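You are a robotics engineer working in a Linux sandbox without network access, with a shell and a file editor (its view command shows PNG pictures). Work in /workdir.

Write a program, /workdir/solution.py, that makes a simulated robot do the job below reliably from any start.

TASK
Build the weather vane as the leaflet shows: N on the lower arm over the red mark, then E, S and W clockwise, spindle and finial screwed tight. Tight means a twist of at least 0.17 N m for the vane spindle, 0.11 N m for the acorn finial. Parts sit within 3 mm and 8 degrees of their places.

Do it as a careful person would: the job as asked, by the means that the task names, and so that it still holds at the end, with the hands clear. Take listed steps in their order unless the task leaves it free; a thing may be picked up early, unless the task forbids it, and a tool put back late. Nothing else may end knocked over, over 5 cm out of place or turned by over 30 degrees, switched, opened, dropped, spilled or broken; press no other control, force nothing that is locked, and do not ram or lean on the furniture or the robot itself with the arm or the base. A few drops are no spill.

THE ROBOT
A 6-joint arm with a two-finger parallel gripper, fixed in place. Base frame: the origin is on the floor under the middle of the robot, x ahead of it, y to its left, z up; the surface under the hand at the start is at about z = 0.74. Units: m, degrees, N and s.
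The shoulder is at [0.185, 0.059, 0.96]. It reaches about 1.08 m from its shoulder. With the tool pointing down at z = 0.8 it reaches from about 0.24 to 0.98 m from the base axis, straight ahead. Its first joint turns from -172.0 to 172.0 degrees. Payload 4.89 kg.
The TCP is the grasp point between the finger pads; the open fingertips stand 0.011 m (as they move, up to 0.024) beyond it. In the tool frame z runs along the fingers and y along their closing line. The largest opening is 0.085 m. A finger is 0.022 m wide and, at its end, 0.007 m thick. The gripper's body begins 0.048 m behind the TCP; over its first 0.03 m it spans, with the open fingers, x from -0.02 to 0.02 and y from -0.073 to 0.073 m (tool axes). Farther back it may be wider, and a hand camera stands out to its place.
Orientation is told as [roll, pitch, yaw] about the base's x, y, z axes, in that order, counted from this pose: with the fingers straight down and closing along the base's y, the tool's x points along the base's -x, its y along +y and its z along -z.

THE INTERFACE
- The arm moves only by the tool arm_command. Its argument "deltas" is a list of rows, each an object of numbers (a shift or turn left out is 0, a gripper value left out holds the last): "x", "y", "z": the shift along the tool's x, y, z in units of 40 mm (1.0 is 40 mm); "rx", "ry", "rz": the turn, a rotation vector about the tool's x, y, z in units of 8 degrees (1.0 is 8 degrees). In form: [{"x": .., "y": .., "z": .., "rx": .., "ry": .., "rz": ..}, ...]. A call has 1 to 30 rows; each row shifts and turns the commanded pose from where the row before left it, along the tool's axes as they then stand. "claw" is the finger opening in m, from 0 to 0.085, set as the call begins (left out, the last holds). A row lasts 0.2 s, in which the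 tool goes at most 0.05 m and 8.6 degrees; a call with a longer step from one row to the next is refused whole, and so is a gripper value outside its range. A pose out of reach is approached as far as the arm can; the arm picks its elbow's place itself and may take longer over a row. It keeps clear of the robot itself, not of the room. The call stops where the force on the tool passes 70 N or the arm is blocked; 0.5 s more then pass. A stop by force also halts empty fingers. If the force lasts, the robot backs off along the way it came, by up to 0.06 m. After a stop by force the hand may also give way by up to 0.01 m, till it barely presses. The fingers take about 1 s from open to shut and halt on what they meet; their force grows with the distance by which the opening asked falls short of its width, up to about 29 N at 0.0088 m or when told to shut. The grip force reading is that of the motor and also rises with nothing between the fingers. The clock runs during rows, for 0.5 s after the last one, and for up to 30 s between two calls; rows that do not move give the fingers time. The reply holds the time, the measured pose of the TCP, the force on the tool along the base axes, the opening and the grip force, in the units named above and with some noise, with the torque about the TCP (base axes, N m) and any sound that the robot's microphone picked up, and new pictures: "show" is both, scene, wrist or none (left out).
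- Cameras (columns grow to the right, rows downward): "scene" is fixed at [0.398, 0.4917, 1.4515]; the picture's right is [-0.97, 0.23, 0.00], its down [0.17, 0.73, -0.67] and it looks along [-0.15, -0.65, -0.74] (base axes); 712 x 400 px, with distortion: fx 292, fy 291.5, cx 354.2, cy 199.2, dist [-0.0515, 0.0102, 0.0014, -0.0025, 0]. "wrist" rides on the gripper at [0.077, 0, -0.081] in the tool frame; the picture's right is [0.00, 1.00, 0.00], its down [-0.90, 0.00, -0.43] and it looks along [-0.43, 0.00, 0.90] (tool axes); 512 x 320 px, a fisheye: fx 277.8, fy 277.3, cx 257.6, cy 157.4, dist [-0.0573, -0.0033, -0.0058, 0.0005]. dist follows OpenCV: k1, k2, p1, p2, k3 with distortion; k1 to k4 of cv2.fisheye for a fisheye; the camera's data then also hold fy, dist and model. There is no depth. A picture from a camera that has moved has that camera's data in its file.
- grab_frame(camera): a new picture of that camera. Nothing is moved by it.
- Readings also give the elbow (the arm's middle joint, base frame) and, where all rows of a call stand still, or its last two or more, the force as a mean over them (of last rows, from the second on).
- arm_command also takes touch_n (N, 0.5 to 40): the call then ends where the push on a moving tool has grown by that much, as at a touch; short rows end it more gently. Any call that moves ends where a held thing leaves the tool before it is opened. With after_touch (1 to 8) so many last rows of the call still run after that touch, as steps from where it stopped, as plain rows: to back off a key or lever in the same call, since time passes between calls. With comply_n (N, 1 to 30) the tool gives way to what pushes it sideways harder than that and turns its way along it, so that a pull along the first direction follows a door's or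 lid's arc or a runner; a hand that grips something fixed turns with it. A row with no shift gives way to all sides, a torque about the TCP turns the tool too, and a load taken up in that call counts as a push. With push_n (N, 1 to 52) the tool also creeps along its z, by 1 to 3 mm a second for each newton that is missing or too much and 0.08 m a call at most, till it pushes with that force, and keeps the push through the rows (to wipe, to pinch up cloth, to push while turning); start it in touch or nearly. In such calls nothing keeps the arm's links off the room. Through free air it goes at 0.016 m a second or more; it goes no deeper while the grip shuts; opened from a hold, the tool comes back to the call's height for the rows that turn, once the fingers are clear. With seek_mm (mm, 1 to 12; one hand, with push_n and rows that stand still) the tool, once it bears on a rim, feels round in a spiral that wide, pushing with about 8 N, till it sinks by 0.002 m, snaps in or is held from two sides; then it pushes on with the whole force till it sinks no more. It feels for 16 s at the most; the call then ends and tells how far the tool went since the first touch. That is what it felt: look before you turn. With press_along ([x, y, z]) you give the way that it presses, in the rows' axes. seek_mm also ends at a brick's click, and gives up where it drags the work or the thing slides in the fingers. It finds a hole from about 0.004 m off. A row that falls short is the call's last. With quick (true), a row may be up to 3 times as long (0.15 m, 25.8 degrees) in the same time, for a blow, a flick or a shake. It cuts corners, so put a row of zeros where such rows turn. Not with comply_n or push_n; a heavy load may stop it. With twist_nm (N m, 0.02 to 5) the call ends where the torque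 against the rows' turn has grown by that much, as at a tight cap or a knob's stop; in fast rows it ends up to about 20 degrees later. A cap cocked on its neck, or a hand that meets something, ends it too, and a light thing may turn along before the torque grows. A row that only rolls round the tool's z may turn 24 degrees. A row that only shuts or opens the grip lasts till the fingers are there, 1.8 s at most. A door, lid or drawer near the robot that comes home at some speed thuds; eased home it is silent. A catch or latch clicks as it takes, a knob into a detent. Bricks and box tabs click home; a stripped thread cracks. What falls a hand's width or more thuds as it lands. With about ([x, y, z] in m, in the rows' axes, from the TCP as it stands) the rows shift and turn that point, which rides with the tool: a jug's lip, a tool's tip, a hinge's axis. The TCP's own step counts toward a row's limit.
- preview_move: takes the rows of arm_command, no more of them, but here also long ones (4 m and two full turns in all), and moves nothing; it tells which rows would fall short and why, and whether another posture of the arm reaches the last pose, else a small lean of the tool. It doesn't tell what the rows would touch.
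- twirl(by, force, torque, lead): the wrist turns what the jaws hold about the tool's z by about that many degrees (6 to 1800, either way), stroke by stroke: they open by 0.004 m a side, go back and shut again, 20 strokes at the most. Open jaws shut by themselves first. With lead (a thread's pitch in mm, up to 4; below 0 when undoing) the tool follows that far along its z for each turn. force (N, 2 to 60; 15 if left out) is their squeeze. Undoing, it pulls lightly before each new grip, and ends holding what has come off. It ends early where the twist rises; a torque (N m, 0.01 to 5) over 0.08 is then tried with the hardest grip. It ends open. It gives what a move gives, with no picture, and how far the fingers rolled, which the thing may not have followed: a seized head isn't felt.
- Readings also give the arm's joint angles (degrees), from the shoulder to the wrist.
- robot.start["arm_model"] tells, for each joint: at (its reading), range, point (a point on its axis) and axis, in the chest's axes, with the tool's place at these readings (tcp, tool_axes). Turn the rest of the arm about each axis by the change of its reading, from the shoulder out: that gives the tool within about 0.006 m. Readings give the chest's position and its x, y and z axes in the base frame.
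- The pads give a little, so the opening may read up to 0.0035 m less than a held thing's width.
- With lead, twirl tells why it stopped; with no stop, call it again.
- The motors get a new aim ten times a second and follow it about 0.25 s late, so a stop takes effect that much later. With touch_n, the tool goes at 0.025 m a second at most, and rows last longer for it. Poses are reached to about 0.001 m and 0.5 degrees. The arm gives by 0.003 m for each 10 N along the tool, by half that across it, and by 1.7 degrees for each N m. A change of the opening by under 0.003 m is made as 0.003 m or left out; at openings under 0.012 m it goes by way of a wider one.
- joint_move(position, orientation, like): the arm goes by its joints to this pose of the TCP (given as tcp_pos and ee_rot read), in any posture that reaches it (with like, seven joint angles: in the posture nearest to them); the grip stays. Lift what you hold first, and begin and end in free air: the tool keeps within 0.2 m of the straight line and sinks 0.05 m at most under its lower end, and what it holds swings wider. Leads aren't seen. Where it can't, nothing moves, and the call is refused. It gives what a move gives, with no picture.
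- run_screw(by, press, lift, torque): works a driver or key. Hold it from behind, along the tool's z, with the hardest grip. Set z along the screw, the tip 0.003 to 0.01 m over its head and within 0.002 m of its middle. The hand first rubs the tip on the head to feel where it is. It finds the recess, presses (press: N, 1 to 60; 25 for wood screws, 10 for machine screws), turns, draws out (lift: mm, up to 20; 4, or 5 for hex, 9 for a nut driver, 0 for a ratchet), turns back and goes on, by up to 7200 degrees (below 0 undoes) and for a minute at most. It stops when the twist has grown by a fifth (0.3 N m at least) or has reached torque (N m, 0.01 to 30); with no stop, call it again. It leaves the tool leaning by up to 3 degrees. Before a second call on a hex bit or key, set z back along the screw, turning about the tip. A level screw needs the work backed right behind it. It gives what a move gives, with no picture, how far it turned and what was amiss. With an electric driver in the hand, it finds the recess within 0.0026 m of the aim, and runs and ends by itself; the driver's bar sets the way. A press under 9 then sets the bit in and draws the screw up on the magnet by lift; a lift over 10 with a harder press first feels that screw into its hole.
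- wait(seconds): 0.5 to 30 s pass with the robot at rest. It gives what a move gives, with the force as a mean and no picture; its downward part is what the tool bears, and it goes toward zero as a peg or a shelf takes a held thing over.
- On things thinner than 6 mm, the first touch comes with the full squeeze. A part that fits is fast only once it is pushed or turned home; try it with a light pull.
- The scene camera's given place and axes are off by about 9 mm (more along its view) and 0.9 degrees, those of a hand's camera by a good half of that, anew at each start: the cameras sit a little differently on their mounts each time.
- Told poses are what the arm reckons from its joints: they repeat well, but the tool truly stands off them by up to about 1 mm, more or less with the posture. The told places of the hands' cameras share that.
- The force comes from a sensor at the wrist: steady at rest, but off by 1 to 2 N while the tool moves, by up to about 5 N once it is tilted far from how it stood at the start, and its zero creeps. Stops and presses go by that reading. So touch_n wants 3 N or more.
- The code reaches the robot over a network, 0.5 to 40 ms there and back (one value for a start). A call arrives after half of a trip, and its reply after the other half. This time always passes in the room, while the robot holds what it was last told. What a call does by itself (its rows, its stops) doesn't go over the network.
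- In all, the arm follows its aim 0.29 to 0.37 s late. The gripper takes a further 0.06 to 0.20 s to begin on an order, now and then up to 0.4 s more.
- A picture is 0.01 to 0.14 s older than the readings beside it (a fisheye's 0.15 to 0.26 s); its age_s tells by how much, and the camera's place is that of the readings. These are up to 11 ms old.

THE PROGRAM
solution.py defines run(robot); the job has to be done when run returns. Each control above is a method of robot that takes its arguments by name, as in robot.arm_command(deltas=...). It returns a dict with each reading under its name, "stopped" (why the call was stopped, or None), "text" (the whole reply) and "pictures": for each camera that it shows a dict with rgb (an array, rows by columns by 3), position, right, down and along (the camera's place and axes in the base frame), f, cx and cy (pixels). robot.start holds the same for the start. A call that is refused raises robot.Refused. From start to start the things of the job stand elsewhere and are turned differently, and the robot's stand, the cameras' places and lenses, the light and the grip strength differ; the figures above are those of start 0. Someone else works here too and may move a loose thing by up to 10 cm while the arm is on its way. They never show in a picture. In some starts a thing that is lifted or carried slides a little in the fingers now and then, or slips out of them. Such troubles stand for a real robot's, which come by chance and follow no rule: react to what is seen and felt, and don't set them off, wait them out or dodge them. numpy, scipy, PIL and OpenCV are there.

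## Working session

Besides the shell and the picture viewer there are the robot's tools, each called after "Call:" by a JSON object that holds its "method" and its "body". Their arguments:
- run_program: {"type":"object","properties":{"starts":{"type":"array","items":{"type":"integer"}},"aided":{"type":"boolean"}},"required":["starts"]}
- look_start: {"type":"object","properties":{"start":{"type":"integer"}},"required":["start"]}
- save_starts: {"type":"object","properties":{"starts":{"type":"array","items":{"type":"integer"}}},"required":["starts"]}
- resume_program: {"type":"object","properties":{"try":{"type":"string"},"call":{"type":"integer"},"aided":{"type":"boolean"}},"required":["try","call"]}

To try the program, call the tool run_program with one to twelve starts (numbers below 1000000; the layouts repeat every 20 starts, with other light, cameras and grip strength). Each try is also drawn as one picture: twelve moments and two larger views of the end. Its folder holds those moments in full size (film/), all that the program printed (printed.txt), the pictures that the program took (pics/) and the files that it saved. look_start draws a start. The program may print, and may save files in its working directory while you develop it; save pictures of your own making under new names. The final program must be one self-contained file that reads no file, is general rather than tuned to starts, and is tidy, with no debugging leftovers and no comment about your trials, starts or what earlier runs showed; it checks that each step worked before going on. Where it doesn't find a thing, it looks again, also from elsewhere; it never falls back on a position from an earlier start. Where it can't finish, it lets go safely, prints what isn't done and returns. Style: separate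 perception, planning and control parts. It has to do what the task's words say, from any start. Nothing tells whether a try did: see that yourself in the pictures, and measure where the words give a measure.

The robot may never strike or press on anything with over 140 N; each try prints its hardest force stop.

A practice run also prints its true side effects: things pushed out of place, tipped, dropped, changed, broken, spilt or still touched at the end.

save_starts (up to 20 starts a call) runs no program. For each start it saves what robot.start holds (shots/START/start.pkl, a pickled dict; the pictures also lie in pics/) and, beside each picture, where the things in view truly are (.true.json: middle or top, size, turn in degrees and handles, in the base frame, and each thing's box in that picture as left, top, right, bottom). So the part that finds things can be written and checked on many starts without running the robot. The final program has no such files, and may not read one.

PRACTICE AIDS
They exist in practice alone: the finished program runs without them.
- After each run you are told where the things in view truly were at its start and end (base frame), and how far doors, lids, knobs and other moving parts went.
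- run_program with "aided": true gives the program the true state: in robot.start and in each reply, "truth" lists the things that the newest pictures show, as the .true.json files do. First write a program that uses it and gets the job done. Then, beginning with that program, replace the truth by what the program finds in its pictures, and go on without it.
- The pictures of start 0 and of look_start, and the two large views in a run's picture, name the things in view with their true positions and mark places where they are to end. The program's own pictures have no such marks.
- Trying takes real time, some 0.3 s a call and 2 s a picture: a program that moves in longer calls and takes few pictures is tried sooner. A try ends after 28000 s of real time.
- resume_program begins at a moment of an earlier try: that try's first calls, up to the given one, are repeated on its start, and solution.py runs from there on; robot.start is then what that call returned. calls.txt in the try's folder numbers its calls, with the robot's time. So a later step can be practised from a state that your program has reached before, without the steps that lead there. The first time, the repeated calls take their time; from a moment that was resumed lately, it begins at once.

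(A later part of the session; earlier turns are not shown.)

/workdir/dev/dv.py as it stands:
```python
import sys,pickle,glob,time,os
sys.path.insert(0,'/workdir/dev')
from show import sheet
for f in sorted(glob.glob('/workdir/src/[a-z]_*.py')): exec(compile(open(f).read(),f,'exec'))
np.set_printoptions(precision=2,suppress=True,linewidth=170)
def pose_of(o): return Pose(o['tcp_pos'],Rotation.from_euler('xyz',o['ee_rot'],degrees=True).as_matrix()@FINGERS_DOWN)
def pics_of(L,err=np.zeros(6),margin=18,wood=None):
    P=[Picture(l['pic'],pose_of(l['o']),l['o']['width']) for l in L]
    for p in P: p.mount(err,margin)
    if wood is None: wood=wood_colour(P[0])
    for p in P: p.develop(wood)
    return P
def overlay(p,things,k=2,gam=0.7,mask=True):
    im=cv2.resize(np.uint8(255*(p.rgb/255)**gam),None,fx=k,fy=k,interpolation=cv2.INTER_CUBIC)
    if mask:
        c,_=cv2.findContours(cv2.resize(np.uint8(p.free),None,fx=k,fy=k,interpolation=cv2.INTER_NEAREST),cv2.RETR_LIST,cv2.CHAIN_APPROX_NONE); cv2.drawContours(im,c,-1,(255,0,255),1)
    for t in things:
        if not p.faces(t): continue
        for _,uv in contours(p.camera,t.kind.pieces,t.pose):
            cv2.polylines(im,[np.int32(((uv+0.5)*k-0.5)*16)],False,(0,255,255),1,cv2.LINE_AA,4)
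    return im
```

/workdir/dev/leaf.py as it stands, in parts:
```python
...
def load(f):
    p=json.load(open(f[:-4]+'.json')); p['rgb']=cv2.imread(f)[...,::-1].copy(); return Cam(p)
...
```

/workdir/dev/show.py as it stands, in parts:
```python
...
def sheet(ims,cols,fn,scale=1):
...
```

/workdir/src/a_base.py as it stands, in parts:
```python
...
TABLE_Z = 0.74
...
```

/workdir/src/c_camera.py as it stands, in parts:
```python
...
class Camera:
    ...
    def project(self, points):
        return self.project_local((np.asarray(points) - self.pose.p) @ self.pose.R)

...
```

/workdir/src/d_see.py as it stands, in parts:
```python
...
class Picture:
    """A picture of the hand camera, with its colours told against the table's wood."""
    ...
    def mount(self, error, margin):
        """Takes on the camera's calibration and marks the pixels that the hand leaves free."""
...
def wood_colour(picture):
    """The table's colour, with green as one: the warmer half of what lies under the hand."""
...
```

```bash
cd /workdir; cat dev/xlib.py dev/xsk.py dev/x4.py dev/x6.py dev/x7.py; cat dev/cal2.py | head -70; cat dev/show.py
```

```text
import numpy as np, cv2, pickle
from scipy.spatial.transform import Rotation as Rot
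R0=np.diag([-1.,1.,-1.])
def rot_of(rpy): return Rot.from_euler('xyz',rpy,degrees=True).as_matrix()@R0
def rpy_of(R): return Rot.from_matrix(R@R0).as_euler('xyz',degrees=True)
def down(yaw,tilt=0.):
    """tool down, camera looking along heading yaw; tilt>0 swings the fingers toward the heading"""
    return Rot.from_euler('z',yaw,degrees=True).as_matrix()@Rot.from_euler('y',-tilt,degrees=True).as_matrix()@R0
class Cam:
    def __init__(s,p):
        s.rgb=p.get('rgb'); s.pos=np.array(p['position'],float)
        M=np.array([p['right'],p['down'],p['along']],float); u,_,v=np.linalg.svd(M); s.R=u@v
        s.f=p['f']; s.fy=p.get('fy',p['f']); s.cx=p['cx']; s.cy=p['cy']; s.dist=np.array(p['dist'],float); s.fish=p.get('model')=='fisheye'
    def project(s,P):
        P=np.asarray(P,float); q=(P-s.pos)@s.R.T
        x,y,z=q[...,0],q[...,1],q[...,2]
        if s.fish:
            r=np.hypot(x,y)+1e-12; t=np.arctan2(r,z); t2=t*t; k=s.dist
            d=t*(1+t2*(k[0]+t2*(k[1]+t2*(k[2]+t2*k[3]))))/r; u,v=x*d,y*d
        else:
            x=x/z;y=y/z;r2=x*x+y*y;k1,k2,p1,p2,k3=s.dist
            g=1+r2*(k1+r2*(k2+r2*k3)); u=x*g+2*p1*x*y+p2*(r2+2*x*x); v=y*g+p1*(r2+2*y*y)+2*p2*x*y
        return np.stack([u*s.f+s.cx,v*s.fy+s.cy],-1)
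    def ray(s,uv):
        uv=np.asarray(uv,float); u=(uv[...,0]-s.cx)/s.f; v=(uv[...,1]-s.cy)/s.fy
        if s.fish:
            d=np.hypot(u,v)+1e-12; t=d.copy(); k=s.dist
            for _ in range(12):
                t2=t*t; t=d/(1+t2*(k[0]+t2*(k[1]+t2*(k[2]+t2*k[3]))))
            q=np.stack([u/d*np.sin(t),v/d*np.sin(t),np.cos(t)],-1)
        else:
            x,y=u.copy(),v.copy();k1,k2,p1,p2,k3=s.dist
            for _ in range(20):
                r2=x*x+y*y;g=1+r2*(k1+r2*(k2+r2*k3))
                x,y=(u-2*p1*x*y-p2*(r2+2*x*x))/g,(v-p1*(r2+2*y*y)-2*p2*x*y)/g
            q=np.stack([x,y,np.ones_like(x)],-1); q/=np.linalg.norm(q,axis=-1,keepdims=True)
        return q@s.R
    def on_z(s,uv,z):
        d=s.ray(uv); return s.pos+d*((z-s.pos[2])/d[...,2])[...,None]
def tri(cams,uvs):
    A=np.zeros((3,3));b=np.zeros(3)
    for c,uv in zip(cams,uvs):
        d=c.ray(uv);M=np.eye(3)-np.outer(d,d);A+=M;b+=M@c.pos
    return np.linalg.solve(A,b)
class Arm:
    def __init__(s,robot):
        s.r=robot; s.take(robot.start); s.sync()
    def take(s,o):
        s.o=o; s.p=np.array(o['tcp_pos']); s.R=rot_of(o['ee_rot']); return o
    def sync(s): s.cp=s.p.copy(); s.cR=s.R.copy()
    def rows(s,p,R,step=0.045,ang=8.):
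        rv=Rot.from_matrix(s.cR.T@R).as_rotvec(degrees=True); d=np.array(p)-s.cp
        n=max(1,int(np.ceil(max(np.linalg.norm(d)/step,np.linalg.norm(rv)/ang))))
        out=[];Rk=s.cR.copy();dR=Rot.from_rotvec(rv/n,degrees=True).as_matrix()
        for i in range(n):
            t=Rk.T@d/n/0.04; a=rv/n/8
            out.append(dict(x=t[0],y=t[1],z=t[2],rx=a[0],ry=a[1],rz=a[2])); Rk=Rk@dR
        return [{k:float(v) for k,v in r.items()} for r in out]
    def go(s,p,R=None,step=0.045,ang=8.,hold=0,**kw):
        R=s.cR if R is None else R
        rows=s.rows(p,R,step,ang)+[{}]*hold
        show=kw.pop('show',None)
        while rows:
            k=dict(kw)
            if len(rows)<=30 and show: k['show']=show
            o=s.take(s.r.arm_command(deltas=rows[:30],**k)); rows=rows[30:]
            if o['stopped']: s.sync(); return o
        s.cp=np.array(p,float); s.cR=R
        return o
    def look(s,cam='wrist'):
        o=s.r.grab_frame(camera=cam); return o
CAM=np.array([0.077,0,-0.081]); ALONG=np.array([-0.43,0,0.903])
LOG=[];TAG=[''];Z=0.74
def snap(a,tag=None):
    o=a.look(); LOG.append(dict(tag=tag or TAG[0],pic=o['pictures']['wrist'],o={k:v for k,v in a.o.items() if k not in('pictures','truth')},truth=o.get('truth'),cp=a.cp,cR=a.cR)); pickle.dump(LOG,open('log.pkl','wb')); return o
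def view(a,target,dist,yaw,tilt,tag=None,**kw):
    R=down(yaw,tilt); c=np.array(target)-R@ALONG*dist
    a.go(c-R@CAM,R,hold=3,**kw); return snap(a,tag)
KNOWN=('clock','tcp_pos','ee_rot','contact_force','mean force','ft_torque','width','grasp_force','joint angles','elbow','chest','joints allow')
def B(a,tag=''):
    o=a.o; ex=[l for l in o['text'].split('\n') if not l.startswith(KNOWN)]
    print(tag,o['clock'],o['tcp_pos'],o['ee_rot'],'F',o.get('mean force') or o['contact_force'],'T',o['ft_torque'],'w',o['width'],o['grasp_force'],' | '.join(ex)[:330])
def tip(w): return np.interp(w,[0,0.012,0.025,0.04,0.055,0.07,0.085],[0.0238,0.0244,0.024,0.0224,0.0196,0.0159,0.0105])
def up(a,z=1.0): a.sync(); a.go([a.p[0],a.p[1],z])
def cmd(a,tag,rows,**k):
    a.take(a.r.arm_command(deltas=rows,**k)); a.sync(); B(a,tag)
def pick(a,c,yaw,w,tipz,hi=1.0,extra=0.016):
    a.go([c[0],c[1],hi],down(yaw),claw=min(0.085,w+extra))
    a.go([c[0],c[1],Z+tipz+tip(w)+0.04]); a.go([c[0],c[1],Z+tipz+tip(w)],step=0.015,hold=2); B(a,'at')
    a.take(a.r.arm_command(deltas=[{}],claw=0.0)); B(a,'shut'); zg=a.p[2]-Z
    a.go([c[0],c[1],a.cp[2]+0.03],step=0.015); a.go([c[0],c[1],hi],hold=2); B(a,'lifted'); snap(a,'held'); return zg
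def lower(a,xy,z,tag,touch=5,step=0.004):
    a.go([xy[0],xy[1],z],step=step,touch_n=touch); B(a,tag); return a.o['stopped']
def release(a,w,hi=1.0):
    a.take(a.r.arm_command(deltas=[{}],claw=w)); B(a,'open'); up(a,hi)
def truth(a,names):
    for t in a.look('scene')['truth']:
        if any(n in t['name'] for n in names): print('   TRUE',{k:v for k,v in t.items() if k not in('box','size')})
def settle(a,p,R=None,tol=0.0004,n=6):
    R=a.cR if R is None else R; p=np.array(p,float)
    for k in range(n):
        e=a.p-p
        if np.hypot(*e[:2])<tol and abs(e[2])<0.0007 and np.degrees(Rot.from_matrix(a.R@R.T).magnitude())<0.45: break
        a.sync(); a.go(p,R)
    a.cp=p; a.cR=R
def pick(a,c,yaw,w,tipz,hi=1.0,extra=0.016):
    R=down(yaw); wo=min(0.085,w+extra)
    a.go([c[0],c[1],hi],R,claw=wo); a.sync()
    p=np.array([c[0],c[1],Z+tipz+tip(w)])
    a.go(p+[0,0,0.03],R); a.sync(); a.go(p,R,step=0.015,hold=1); settle(a,p,R); B(a,'at')
    a.take(a.r.arm_command(deltas=[{}],claw=0.0)); B(a,'shut'); zg=a.p[2]-Z
    a.go([c[0],c[1],a.cp[2]+0.03],step=0.015); a.go([c[0],c[1],hi],hold=2); B(a,'lifted'); snap(a,'held')
    assert a.o['width']>0.002
    return zg
def where(a,name,k=0):
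    return [t for t in a.look('scene')['truth']+a.look()['truth'] if name in t['name']][k]
def thread(a,name,q,zg,top,seat,yaw,w,hi=1.0,tries=2,seek=3):
    R=down(yaw); a.go([*q,hi],R); a.sync(); p=[*q,Z+zg+top+0.004]; a.go(p,R,hold=1); settle(a,p,R); B(a,'over'); snap(a,'over')
    for k in range(tries+1):
        s=lower(a,q,Z+zg+seat-0.002,'lower'); print('   bottom at',a.p[2]-Z-zg)
        if a.p[2]-Z-zg<seat+0.002 or k==tries: break
        cmd(a,'seek',[{}]*3,push_n=8,seek_mm=seek); q=a.p[:2].copy(); print('   bottom at',a.p[2]-Z-zg)
        if a.p[2]-Z-zg<seat+0.002: break
    snap(a,'down')
def tzm(a,n=3):
    return round(float(np.mean([a.take(a.r.wait(seconds=0.5))['ft_torque'][2] for i in range(n)])),3)
def turn(a,P,deg,step=4.,**k):
    n=int(np.ceil(abs(deg)/step)); ax=a.R.T@[0,0,1.]*deg/n/8; ab=a.R.T@(np.array([*P,a.p[2]])-a.p)
    a.take(a.r.arm_command(deltas=[dict(rx=float(ax[0]),ry=float(ax[1]),rz=float(ax[2]))]*n,about=[float(v) for v in ab],**k)); a.sync()
def run(robot):
    a=Arm(robot); P=np.array([0.447,-0.379])
    cmd(a,'shut',[{}],claw=0.)
    for t in (0.06,0.1,0.15):
        cmd(a,'tw%g'%t,[{'rz':1}]*3,twist_nm=t); cmd(a,'open',[{}],claw=0.02); cmd(a,'back',[{'rz':-1}]*3);cmd(a,'shut',[{}],claw=0.)
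    cmd(a,'open',[{}],claw=0.045); up(a,1.02)
    R=down(-20,35); G=np.array([*P,Z+0.136]); p=G-R[:,2]*0.012
    a.go(p-R[:,2]*0.12+[0,0,0.05],R); a.sync(); a.go(p-R[:,2]*0.12,R); a.go(p,R,step=0.01,touch_n=5); B(a,'in'); settle(a,p,R); snap(a); print(tzm(a))
    cmd(a,'shut',[{}],claw=0.); print(tzm(a)); truth(a,['spindle','foot'])
    for i in range(16):
        turn(a,P,-3); t=a.o['ft_torque'][2]; print(a.o['ee_rot'][2],t,tzm(a,2),a.o['mean force'],a.o['stopped'], [l for l in a.o['text'].split('\n') if 'heard' in l],[(t['name'][5:],t['yaw']) for t in a.look('scene')['truth'] if t['name'] in('vane foot','vane spindle')] if i%3==2 else '')
    cmd(a,'open',[{}],claw=0.045); a.go(a.p-a.R[:,2]*0.1); truth(a,['spindle','foot','arm']); up(a,1.05)
def hd(a): return np.array([np.cos(np.radians(a)),np.sin(np.radians(a))])
def wrap(a): return (a+180)%360-180
def legal(xy,yaw):
    j1=np.degrees(np.arctan2(xy[1],xy[0]-0.06)); return j1-wrap(j1-yaw)
CUR=[None]
def fly(a,p,yaw,tilt=0,**k):
    a.sync(); y1=legal(p,yaw); y0=a.o['joint angles'][0]-a.o['joint angles'][6]; p0=a.p.copy(); n=int(abs(y1-y0)//100)+1
    for i in range(1,n+1): a.go(p0+(np.array(p)-p0)*i/n,down(y0+(y1-y0)*i/n,tilt),step=0.03,**k)
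def pick2(a,c,yaw,w,tipz,hi=1.03,extra=0.016):
    R=down(yaw); wo=min(0.085,w+extra)
    fly(a,[c[0],c[1],hi],yaw,claw=wo); a.sync()
    p=np.array([c[0],c[1],Z+tipz+tip(w)])
    a.go(p+[0,0,0.06],R,hold=2); snap(a,'pre'); a.sync(); a.go(p,R,step=0.015,hold=1); settle(a,p,R); B(a,'at'); snap(a,'at')
    a.take(a.r.arm_command(deltas=[{}],claw=0.0)); B(a,'shut'); zg=a.p[2]-Z
    a.go([c[0],c[1],a.cp[2]+0.03],step=0.01); B(a,'out'); a.go([c[0],c[1],hi],step=0.02,hold=2); B(a,'lifted'); snap(a,'held')
    assert a.o['width']>0.002
    return zg
def thread2(a,q,zg,top,seat,yaw,hi=1.03,tries=2,seek=3):
    R=down(yaw); fly(a,[*q,hi],yaw); a.sync(); p=[*q,Z+zg+top+0.004]; a.go(p,R,step=0.02,hold=1); settle(a,p,R); B(a,'over'); snap(a,'over')
    for k in range(tries+1):
        s=lower(a,q,Z+zg+seat-0.002,'lower',touch=4); print('   bottom at',a.p[2]-Z-zg)
        if a.p[2]-Z-zg<seat+0.002 or k==tries: break
        cmd(a,'seek',[{}]*3,push_n=6,seek_mm=seek); q=a.p[:2].copy(); print('   bottom at',a.p[2]-Z-zg)
        if a.p[2]-Z-zg<seat+0.002: break
    snap(a,'down')
def run(robot):
    a=Arm(robot); P=np.array([0.448,-0.379])
    L={'south':((0.503,-0.158),140+180,50,0.112),'north':((0.602,-0.059),140,50,0.112),'west':((0.552,-0.108),229,139,0.120),'east':((0.651,-0.01),49,139,0.120)}
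    for name,(c,d,front,top) in L.items():
        TAG[0]=name; yp=d+180; yg=yp-front+135
        zg=pick2(a,c,yg,0.006,0.045)-0.009
        thread2(a,P+0.105*hd(d),zg,top,top-0.016,yp)
        release(a,0.022,1.03); truth(a,[name,'foot'])
def hd(a): return np.array([np.cos(np.radians(a)),np.sin(np.radians(a))])
def wrap(a): return (a+180)%360-180
def legal(xy,yaw):
    j1=np.degrees(np.arctan2(xy[1],xy[0]-0.06)); return j1-wrap(j1-yaw)
CUR=[None]
def fly(a,p,yaw,tilt=0,**k):
    a.sync(); y1=legal(p,yaw); y0=a.o['joint angles'][0]-a.o['joint angles'][6]; p0=a.p.copy(); n=int(abs(y1-y0)//100)+1
    for i in range(1,n+1): a.go(p0+(np.array(p)-p0)*i/n,down(y0+(y1-y0)*i/n,tilt),step=0.03,**k)
def pick2(a,c,yaw,w,tipz,hi=1.03,extra=0.016):
    R=down(yaw); wo=min(0.085,w+extra)
    fly(a,[c[0],c[1],hi],yaw,claw=wo); a.sync()
    p=np.array([c[0],c[1],Z+tipz+tip(w)])
    a.go(p+[0,0,0.06],R,hold=2); snap(a,'pre'); a.sync(); a.go(p,R,step=0.015,hold=1); settle(a,p,R); B(a,'at'); snap(a,'at')
    a.take(a.r.arm_command(deltas=[{}],claw=0.0)); B(a,'shut'); zg=a.p[2]-Z
    a.go([c[0],c[1],a.cp[2]+0.03],step=0.01); B(a,'out'); a.go([c[0],c[1],hi],step=0.02,hold=2); B(a,'lifted'); snap(a,'held')
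    assert a.o['width']>0.002
    return zg
def thread2(a,q,zg,top,seat,yaw,hi=1.03,tries=2,seek=3):
    R=down(yaw); fly(a,[*q,hi],yaw); a.sync(); p=[*q,Z+zg+top+0.004]; a.go(p,R,step=0.02,hold=1); settle(a,p,R); B(a,'over'); snap(a,'over')
    for k in range(tries+1):
        s=lower(a,q,Z+zg+seat-0.002,'lower',touch=4); print('   bottom at',a.p[2]-Z-zg)
        if a.p[2]-Z-zg<seat+0.002 or k==tries: break
        cmd(a,'seek',[{}]*3,push_n=6,seek_mm=seek); q=a.p[:2].copy(); print('   bottom at',a.p[2]-Z-zg)
        if a.p[2]-Z-zg<seat+0.002: break
    snap(a,'down')

def run(robot):
    a=Arm(robot); P=np.array([0.4452,-0.377])
    def put(name,c,yg,yp,w,tipz,seat,wo):
        TAG[0]=name; zg=pick2(a,c,yg,w,tipz,hi=1.05)
        thread2(a,P,zg,0.223,seat,yp,hi=1.05); release(a,wo,1.05); truth(a,[name,'foot'])
    put('small copper',(0.279,-0.329),-130,-130,0.032,0.008,0.148,0.048)
    put('ring',(0.147,-0.654),-80,-80,0.02,0.001,0.174,0.036)
    put('arrow',np.array([0.499,-0.541])-0.026*hd(40),40-180,141-180,0.02,0.006,0.182,0.036)
    TAG[0]='finial'
    G=np.array([0.2275,-0.537,0.752]); R=down(98,-45); off=np.array([-0.0025,0,0.017]); p=G-R@off
    fly(a,[G[0],G[1],1.05],98,claw=0.04); a.go(p+[0,0,0.1],R,hold=2); snap(a); a.sync(); a.go(p+[0,0,0.02],R); a.go(p,R,step=0.005,touch_n=5); B(a,'in'); settle(a,p,R); snap(a)
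    cmd(a,'shut',[{}],claw=0.); a.go(p+[0,0,0.06],step=0.01,hold=2); snap(a); B(a,'up')
    R=down(98,35); G[2]=0.76; p=G-R@off
    a.go(p+[0,0,0.06],R,ang=5,hold=2); snap(a); a.sync(); a.go(p+[0,0,0.006],R,step=0.015); settle(a,p+[0,0,0.006],R); snap(a)
    a.go(p-[0,0,0.004],step=0.002,touch_n=3); B(a,'down'); print(p); snap(a)
    cmd(a,'open',[{}],claw=0.04); snap(a); a.go(a.p-a.R[:,2]*0.05,step=0.015,hold=2); snap(a); a.go([G[0]+0.01,G[1]-0.05,0.9],down(98),hold=2); print(snap(a)['truth'])
    up(a,1.05)
from cal1 import *
def red_pt(c,guess,z=0.75):
    res=0.0004; half=0.05
    im,ok=ortho(c,guess,half,res,z); im=np.clip(im,0,255)
    r=(im[...,0]-im[...,1])*((im[...,0]-im[...,1])>0)-1.5*np.abs(im[...,1]-im[...,2])
    m=(r>0.5*np.percentile(r,99.5)).astype(np.uint8)
    n,lab,st,ce=cv2.connectedComponentsWithStats(m); k=1+np.argmax(st[1:,4])
    mm=cv2.dilate((lab==k).astype(np.uint8),np.ones((13,13)))
    q=im[...,0]-im[...,1]; hi=np.median(q[lab==k]); w=np.clip((q/hi-0.3)/0.4,0,1)*mm
    M=cv2.moments(w.astype(np.float32)); P=np.array([guess[0]-half+M['m10']/M['m00']*res,guess[1]-half+M['m01']/M['m00']*res,z])
    return c.project(P),M['m00']*res*res*1e6
def bases(L,mode):
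    if mode=='cam': return [None]*len(L)
    out=[]
    for l in L:
        R=rot_of(l['o']['ee_rot']); out.append((np.array(l['o']['tcp_pos'])+R@NOM_T,NOM_R@R.T))
    return out
def tex(c,ctr,half,res,z):
    im,ok=ortho(c,ctr,half,res,z); im=np.clip(im,1,255)
    b=cv2.GaussianBlur(im,(0,0),1.5); ch=np.log(b[...,[0,2]]/b[...,1:2]); med=np.median(ch[ok],axis=0)
    lg=np.log(im.sum(2)); lb=np.log(b.sum(2)); bg=cv2.medianBlur(np.clip(lb*35,0,255).astype(np.uint8),51)/35
    m=ok&(np.abs(ch-med).max(2)<0.08)&(abs(lb-bg)<0.12)
    m=cv2.erode(m.astype(np.uint8),np.ones((15,15))).astype(np.float32)
    f=lambda s: cv2.GaussianBlur(lg*m,(0,0),s)/(cv2.GaussianBlur(m,(0,0),s)+1e-6)
    return (f(1.3)-f(5))*m,cv2.erode(m,np.ones((7,7)))>0
def dense(C,B,x,z,ctr,it=8,half=0.25,res=0.001,verbose=False):
    g=np.arange(-half,half,res); X,Y=np.meshgrid(g+ctr[0],g+ctr[1])
    x=np.array(x,float)
    for _ in range(it):
        cs=[adj(c,x,b) for c,b in zip(C,B)]
        T=[tex(c,ctr,half,res,z) for c in cs]; I=np.array([t[0] for t in T]); M=np.array([t[1] for t in T])
        n=M.sum(0); mean=(I*M).sum(0)/np.maximum(n,1); good=cv2.erode((n>=3).astype(np.uint8),np.ones((3,3)))>0
        good[1::2]=False; good[:,1::2]=False
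        P=np.stack([X[good],Y[good],np.full(good.sum(),z)],-1); m=M[:,good]
        J=[];r=[]
        for i,(c,b,ci) in enumerate(zip(C,B,cs)):
            oth=((I*M).sum(0)-I[i]*M[i])/np.maximum(n-M[i],1)
            gy,gx=np.gradient(oth,res); gx=gx[good];gy=gy[good]
            uv=ci.project(P); Ji=[]
            for k in range(len(x)+1):
                e=np.zeros(len(x)+1); e[k]=1e-5
                d=(adj(c,x+e[:-1],b).on_z(uv,z+e[-1])-P)/1e-5
                Ji.append(-(gx*d[:,0]+gy*d[:,1]))
            J.append(np.array(Ji).T); r.append((I[i]-mean)[good])
        J=np.array(J); r=np.array(r); 
        J=J-(J*m[...,None]).sum(0)/m.sum(0)[:,None]
        Jm=J[m]; rm=r[m]; w=1/(1+(rm/(2*rm.std()))**2)
        d=-np.linalg.solve(Jm.T@(Jm*w[:,None]),Jm.T@(rm*w))*1.3
        x+=d[:-1]; z+=d[-1]
        if verbose: print((x*1000).round(2),round(z,5),rm.std())
    return x,z,rm.std()
if __name__=='__main__':
    L=pickle.load(open('../runs/004_start4/log.pkl','rb'))[:11]
    C=[Cam(l['pic']) for l in L]
    g=np.array([0.452+0.045*np.cos(np.radians(143)),-0.38+0.045*np.sin(np.radians(143))])
    R=[red_pt(c,g) for c in C]; print([round(r[1]) for r in R]); uv=np.array([r[0] for r in R])
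    for mode in('cam','tcp'):
        B=bases(L,mode)
        f=lambda p: np.concatenate([adj(c,p[:6],b).project(p[6:9])-u for c,b,u in zip(C,B,uv)])
        s=least_squares(f,np.r_[np.zeros(6),g,0.75],x_scale=0.001); print(mode,(s.x*1000).round(2),s.fun.std()); print(s.fun.round(2))
        print(np.sqrt(np.diag(np.linalg.inv(s.jac.T@s.jac)))*s.fun.std()*1000)
        x,z,e=dense(C,B,s.x[:6],0.74,(0.452,-0.38),verbose=True)
        x,z,e=dense(C,B,np.r_[x,0,0,0,0],z,(0.452,-0.38),verbose=True)
import sys,pickle,cv2,numpy as np
def sheet(ims,cols,fn,scale=1):
    h=max(i.shape[0] for i in ims);w=max(i.shape[1] for i in ims)
    rows=-(-len(ims)//cols); S=np.zeros((rows*h,cols*w,3),np.uint8)
    for k,i in enumerate(ims):
        if i.ndim==2: i=np.dstack([i]*3)
        S[k//cols*h:k//cols*h+i.shape[0],k%cols*w:k%cols*w+i.shape[1]]=i
    if scale!=1: S=cv2.resize(S,None,fx=scale,fy=scale,interpolation=cv2.INTER_CUBIC if scale>1 else cv2.INTER_AREA)
    cv2.imwrite('/workdir/pics/'+fn,S[...,::-1])
```

```bash
cd /workdir; python -c "
import pickle
d=pickle.load(open('runs/014_start8/log.pkl','rb'))
for t in d['things']: print({k:(v if not isinstance(v,(list,tuple)) else [round(x,3) if isinstance(x,float) else x for x in v]) for k,v in t.items() if k not in ('boxes','box')})
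print(d['log'][0]['pic'].keys())
"; ls runs/014_start8 runs/014_start8/film | head -40
```

```text
{'name': 'vane foot', 'centre': [0.59, -0.409, 0.803], 'size': [0.136, 0.136, 0.126], 'yaw': 108.0, 'tilt': 0, 'foot_top_z': [0.74, 0.865]}
{'name': 'iron skirt', 'centre': [0.356, -0.512, 0.751], 'size': [0.052, 0.052, 0.022], 'yaw': -136.0, 'tilt': 0, 'foot_top_z': [0.74, 0.762]}
{'name': 'large copper ball', 'centre': [0.403, -0.784, 0.761], 'size': [0.048, 0.048, 0.042], 'yaw': 57.0, 'tilt': 0, 'foot_top_z': [0.74, 0.782]}
{'name': 'wide brass collar', 'centre': [0.469, -0.333, 0.748], 'size': [0.029, 0.029, 0.015], 'yaw': -25.0, 'tilt': 0, 'foot_top_z': [0.74, 0.755]}
{'name': 'compass arm', 'centre': [0.834, -0.144, 0.75], 'size': [0.232, 0.022, 0.02], 'yaw': -149.0, 'tilt': 0, 'foot_top_z': [0.74, 0.76]}
{'name': 'compass arm', 'centre': [0.789, 0.058, 0.75], 'size': [0.232, 0.022, 0.02], 'yaw': -140.0, 'tilt': 0, 'foot_top_z': [0.74, 0.76]}
{'name': 'iron washer', 'centre': [0.672, -0.303, 0.744], 'size': [0.032, 0.032, 0.008], 'yaw': -60.0, 'tilt': 0, 'foot_top_z': [0.74, 0.748]}
{'name': 'small copper ball', 'centre': [0.273, -0.702, 0.754], 'size': [0.032, 0.032, 0.028], 'yaw': 73.0, 'tilt': 0, 'foot_top_z': [0.74, 0.768]}
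{'name': 'small brass ring', 'centre': [0.657, -0.554, 0.744], 'size': [0.02, 0.02, 0.008], 'yaw': 66.0, 'tilt': 0, 'foot_top_z': [0.74, 0.748]}
{'name': 'vane arrow', 'centre': [0.658, -0.608, 0.749], 'size': [0.258, 0.02, 0.056], 'yaw': -122.0, 'tilt': 90, 'foot_top_z': [0.733, 0.765]}
{'name': 'small brass ring', 'centre': [0.494, -0.556, 0.744], 'size': [0.02, 0.02, 0.008], 'yaw': 70.0, 'tilt': 0, 'foot_top_z': [0.74, 0.748]}
{'name': 'east letter', 'centre': [0.82, -0.038, 0.78], 'size': [0.034, 0.006, 0.063], 'yaw': -140.0, 'tilt': 0, 'foot_top_z': [0.749, 0.812]}
{'name': 'north letter', 'centre': [0.766, -0.084, 0.78], 'size': [0.034, 0.006, 0.063], 'yaw': -140.0, 'tilt': 0, 'foot_top_z': [0.749, 0.812]}
{'name': 'west letter', 'centre': [0.713, -0.129, 0.78], 'size': [0.049, 0.006, 0.063], 'yaw': -140.0, 'tilt': 0, 'foot_top_z': [0.749, 0.812]}
{'name': 'south letter', 'centre': [0.659, -0.174, 0.78], 'size': [0.034, 0.006, 0.063], 'yaw': -140.0, 'tilt': 0, 'foot_top_z': [0.749, 0.812]}
{'name': 'vane spindle', 'centre': [0.435, -0.537, 0.794], 'size': [0.024, 0.024, 0.107], 'yaw': -123.0, 'tilt': 0, 'foot_top_z': [0.74, 0.847]}
dict_keys(['position', 'right', 'down', 'along', 'f', 'cx', 'cy', 'fy', 'dist', 'model', 'age_s', 'rgb'])
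runs/014_start8:
calls.txt
film
film.png
log.pkl
pics
printed.txt
solution.py

runs/014_start8/film:
00_0s.png
01_7s.png
02_20s.png
03_26s.png
04_34s.png
05_45s.png
06_51s.png
07_63s.png
08_68s.png
09_73s.png
10_85s.png
11_87s.png
```

```bash
cd /workdir/dev; cat > t.py <<'E'
from dv import *
cal=pickle.load(open('cal.pkl','rb'))
d=pickle.load(open('../runs/014_start8/log.pkl','rb'))
P=pics_of(d['log'][:10],cal[8][0],10)
sheet([overlay(p,[],k=1) for p in P[:9]],3,'a.png')
E
python t.py
```

```text
(no output)
```

View /workdir/pics/a.png

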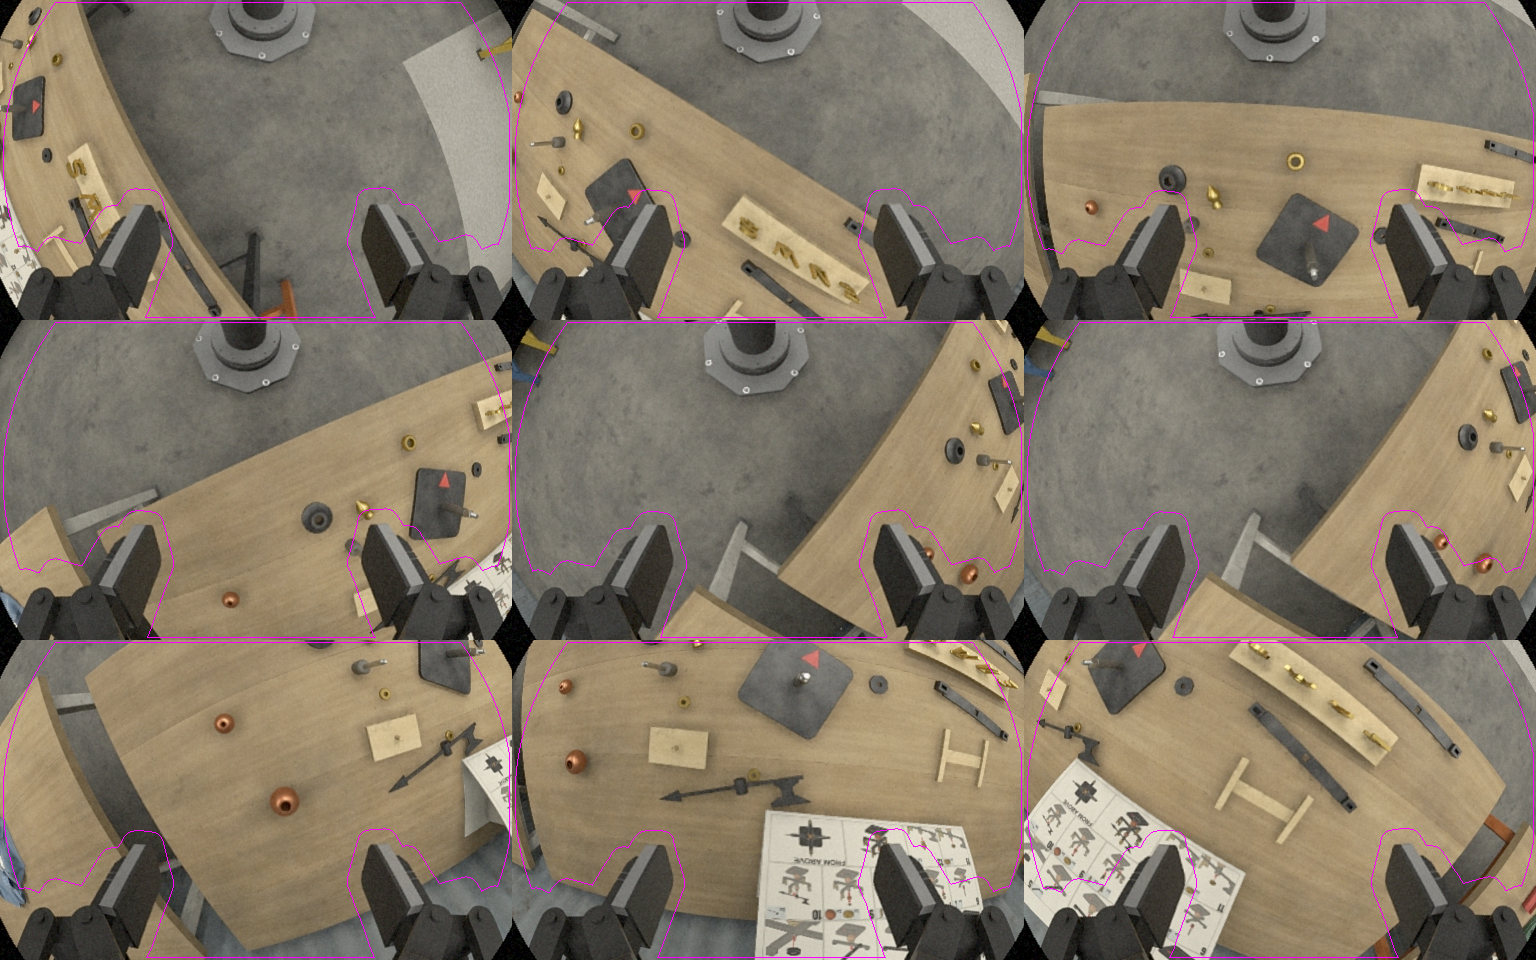

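View /workdir/start0/pics/000_scene.png

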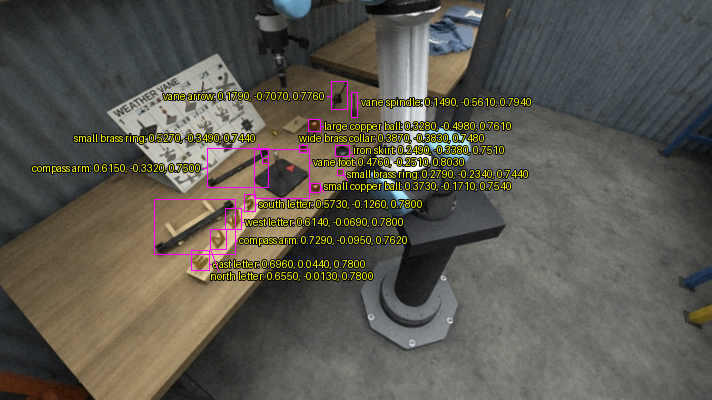

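```bash
cd /workdir; cat > src/e_find.py <<'E'


class Map:
    """A patch of the table seen from above: the pictures' tones, laid on level planes and averaged."""

    def __init__(self, pictures, masks, corners, cell):
        self.pictures, self.masks, self.cell = pictures, masks, cell
        self.low = np.min(corners, axis=0)[:2]
        self.shape = tuple(np.int32(np.ptp(corners, axis=0)[:2] / cell / 4 + 1) * 4)
        self.layers = {}

    def places(self, cells):
        return self.low + np.asarray(cells) * self.cell

    def layer(self, tone, height):
        """The tone's mean at a height over the table; one half where nothing was seen."""
        if (tone, height) not in self.layers:
            coarse = self.places(np.moveaxis(np.indices(np.array(self.shape) // 4), 0, 2) * 4 + 1.5)
            points = np.dstack([coarse, np.full(coarse.shape[:2], TABLE_Z + height)])
            total, weights = np.full(self.shape, 0.005, np.float32), np.full(self.shape, 0.01, np.float32)
            for picture, mask in zip(self.pictures, self.masks):
                nearness = (0.4 / np.linalg.norm(points - picture.camera.pose.p, axis=2)) ** 4
                pixels = cv2.resize(np.float32(picture.camera.project(points)), self.shape[::-1])
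                weight = cv2.remap(mask, pixels, None, cv2.INTER_LINEAR) * cv2.resize(nearness, self.shape[::-1])
                total += weight * cv2.remap(picture.tones[tone], pixels, None, cv2.INTER_LINEAR)
                weights += weight
            self.layers[tone, height] = total / weights
        return self.layers[tone, height]

    def colour(self, height):
        coarse = self.places(np.moveaxis(np.indices(np.array(self.shape) // 4), 0, 2) * 4 + 1.5)
        points = np.dstack([coarse, np.full(coarse.shape[:2], TABLE_Z + height)])
        total, weights = np.zeros(self.shape+(3,), np.float32), np.full(self.shape, 0.001, np.float32)
        for picture, mask in zip(self.pictures, self.masks):
            nearness = (0.4 / np.linalg.norm(points - picture.camera.pose.p, axis=2)) ** 12
            pixels = cv2.resize(np.float32(picture.camera.project(points)), self.shape[::-1])
            weight = cv2.remap(mask, pixels, None, cv2.INTER_LINEAR) * cv2.resize(nearness, self.shape[::-1])
            total += weight[...,None] * cv2.remap(picture.rgb, pixels, None, cv2.INTER_LINEAR)
            weights += weight
        return total/weights[...,None]
E
cd dev; cat > t.py <<'E'
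from dv import *
cal=pickle.load(open('cal.pkl','rb')); ims=[]
for s in cal:
    d=pickle.load(open(f'../runs/014_start{s}/log.pkl','rb'))
    P=pics_of(d['log'],cal[s][0],10); t=time.time()
    m=Map(P,[p.free for p in P],[(-0.2,-1.2),(1.25,0.5)],0.004)
    w=m.layer('wood',0); pa=m.layer('pale',0.015); wh=m.layer('white',0.1)
    ims.append(np.uint8(np.dstack([pa,w*0.7,wh])*255))
print(time.time()-t)
sheet(ims,4,'a.png')
E
python t.py
```

```text
0.20503711700439453
```

View /workdir/pics/a.png

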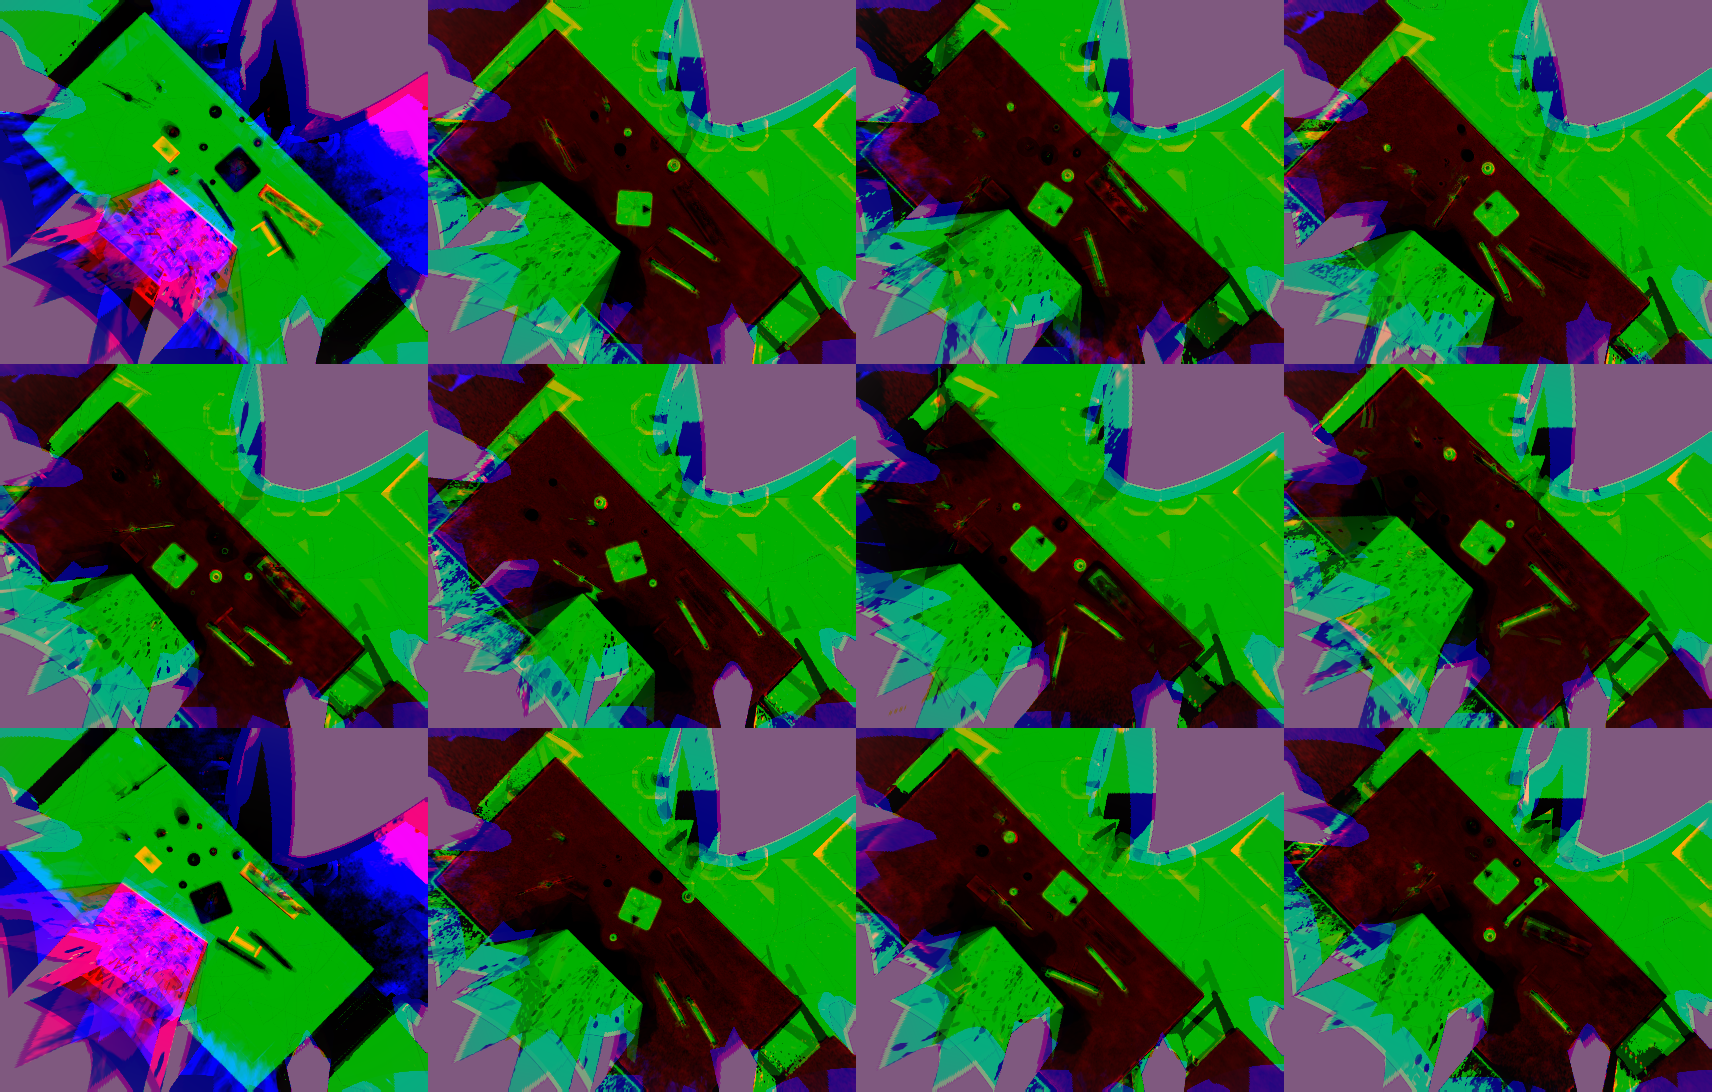

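```bash
cd /workdir/dev; cat >> dv.py <<'E'
def start_wood(s):
    st=pickle.load(open(f'/workdir/shots/{s%20}/start.pkl','rb'))
    p=Picture(st['pictures']['wrist'],pose_of(st),st['width']); p.mount(np.zeros(6),18); return wood_colour(p)
E
cat > t.py <<'E'
from dv import *
cal=pickle.load(open('cal.pkl','rb')); ims=[]
for s in cal:
    d=pickle.load(open(f'../runs/014_start{s}/log.pkl','rb'))
    P=pics_of(d['log'],cal[s][0],10,start_wood(s)); t=time.time()
    m=Map(P,[p.free for p in P],[(-0.2,-1.2),(1.25,0.5)],0.004)
    w=m.layer('wood',0); pa=m.layer('pale',0.015); wh=m.layer('white',0.1)
    ims.append(np.uint8(np.dstack([pa,w*0.7,wh])*255))
print(time.time()-t)
sheet(ims,4,'a.png')
E
python t.py
```

```text
0.23624181747436523
```

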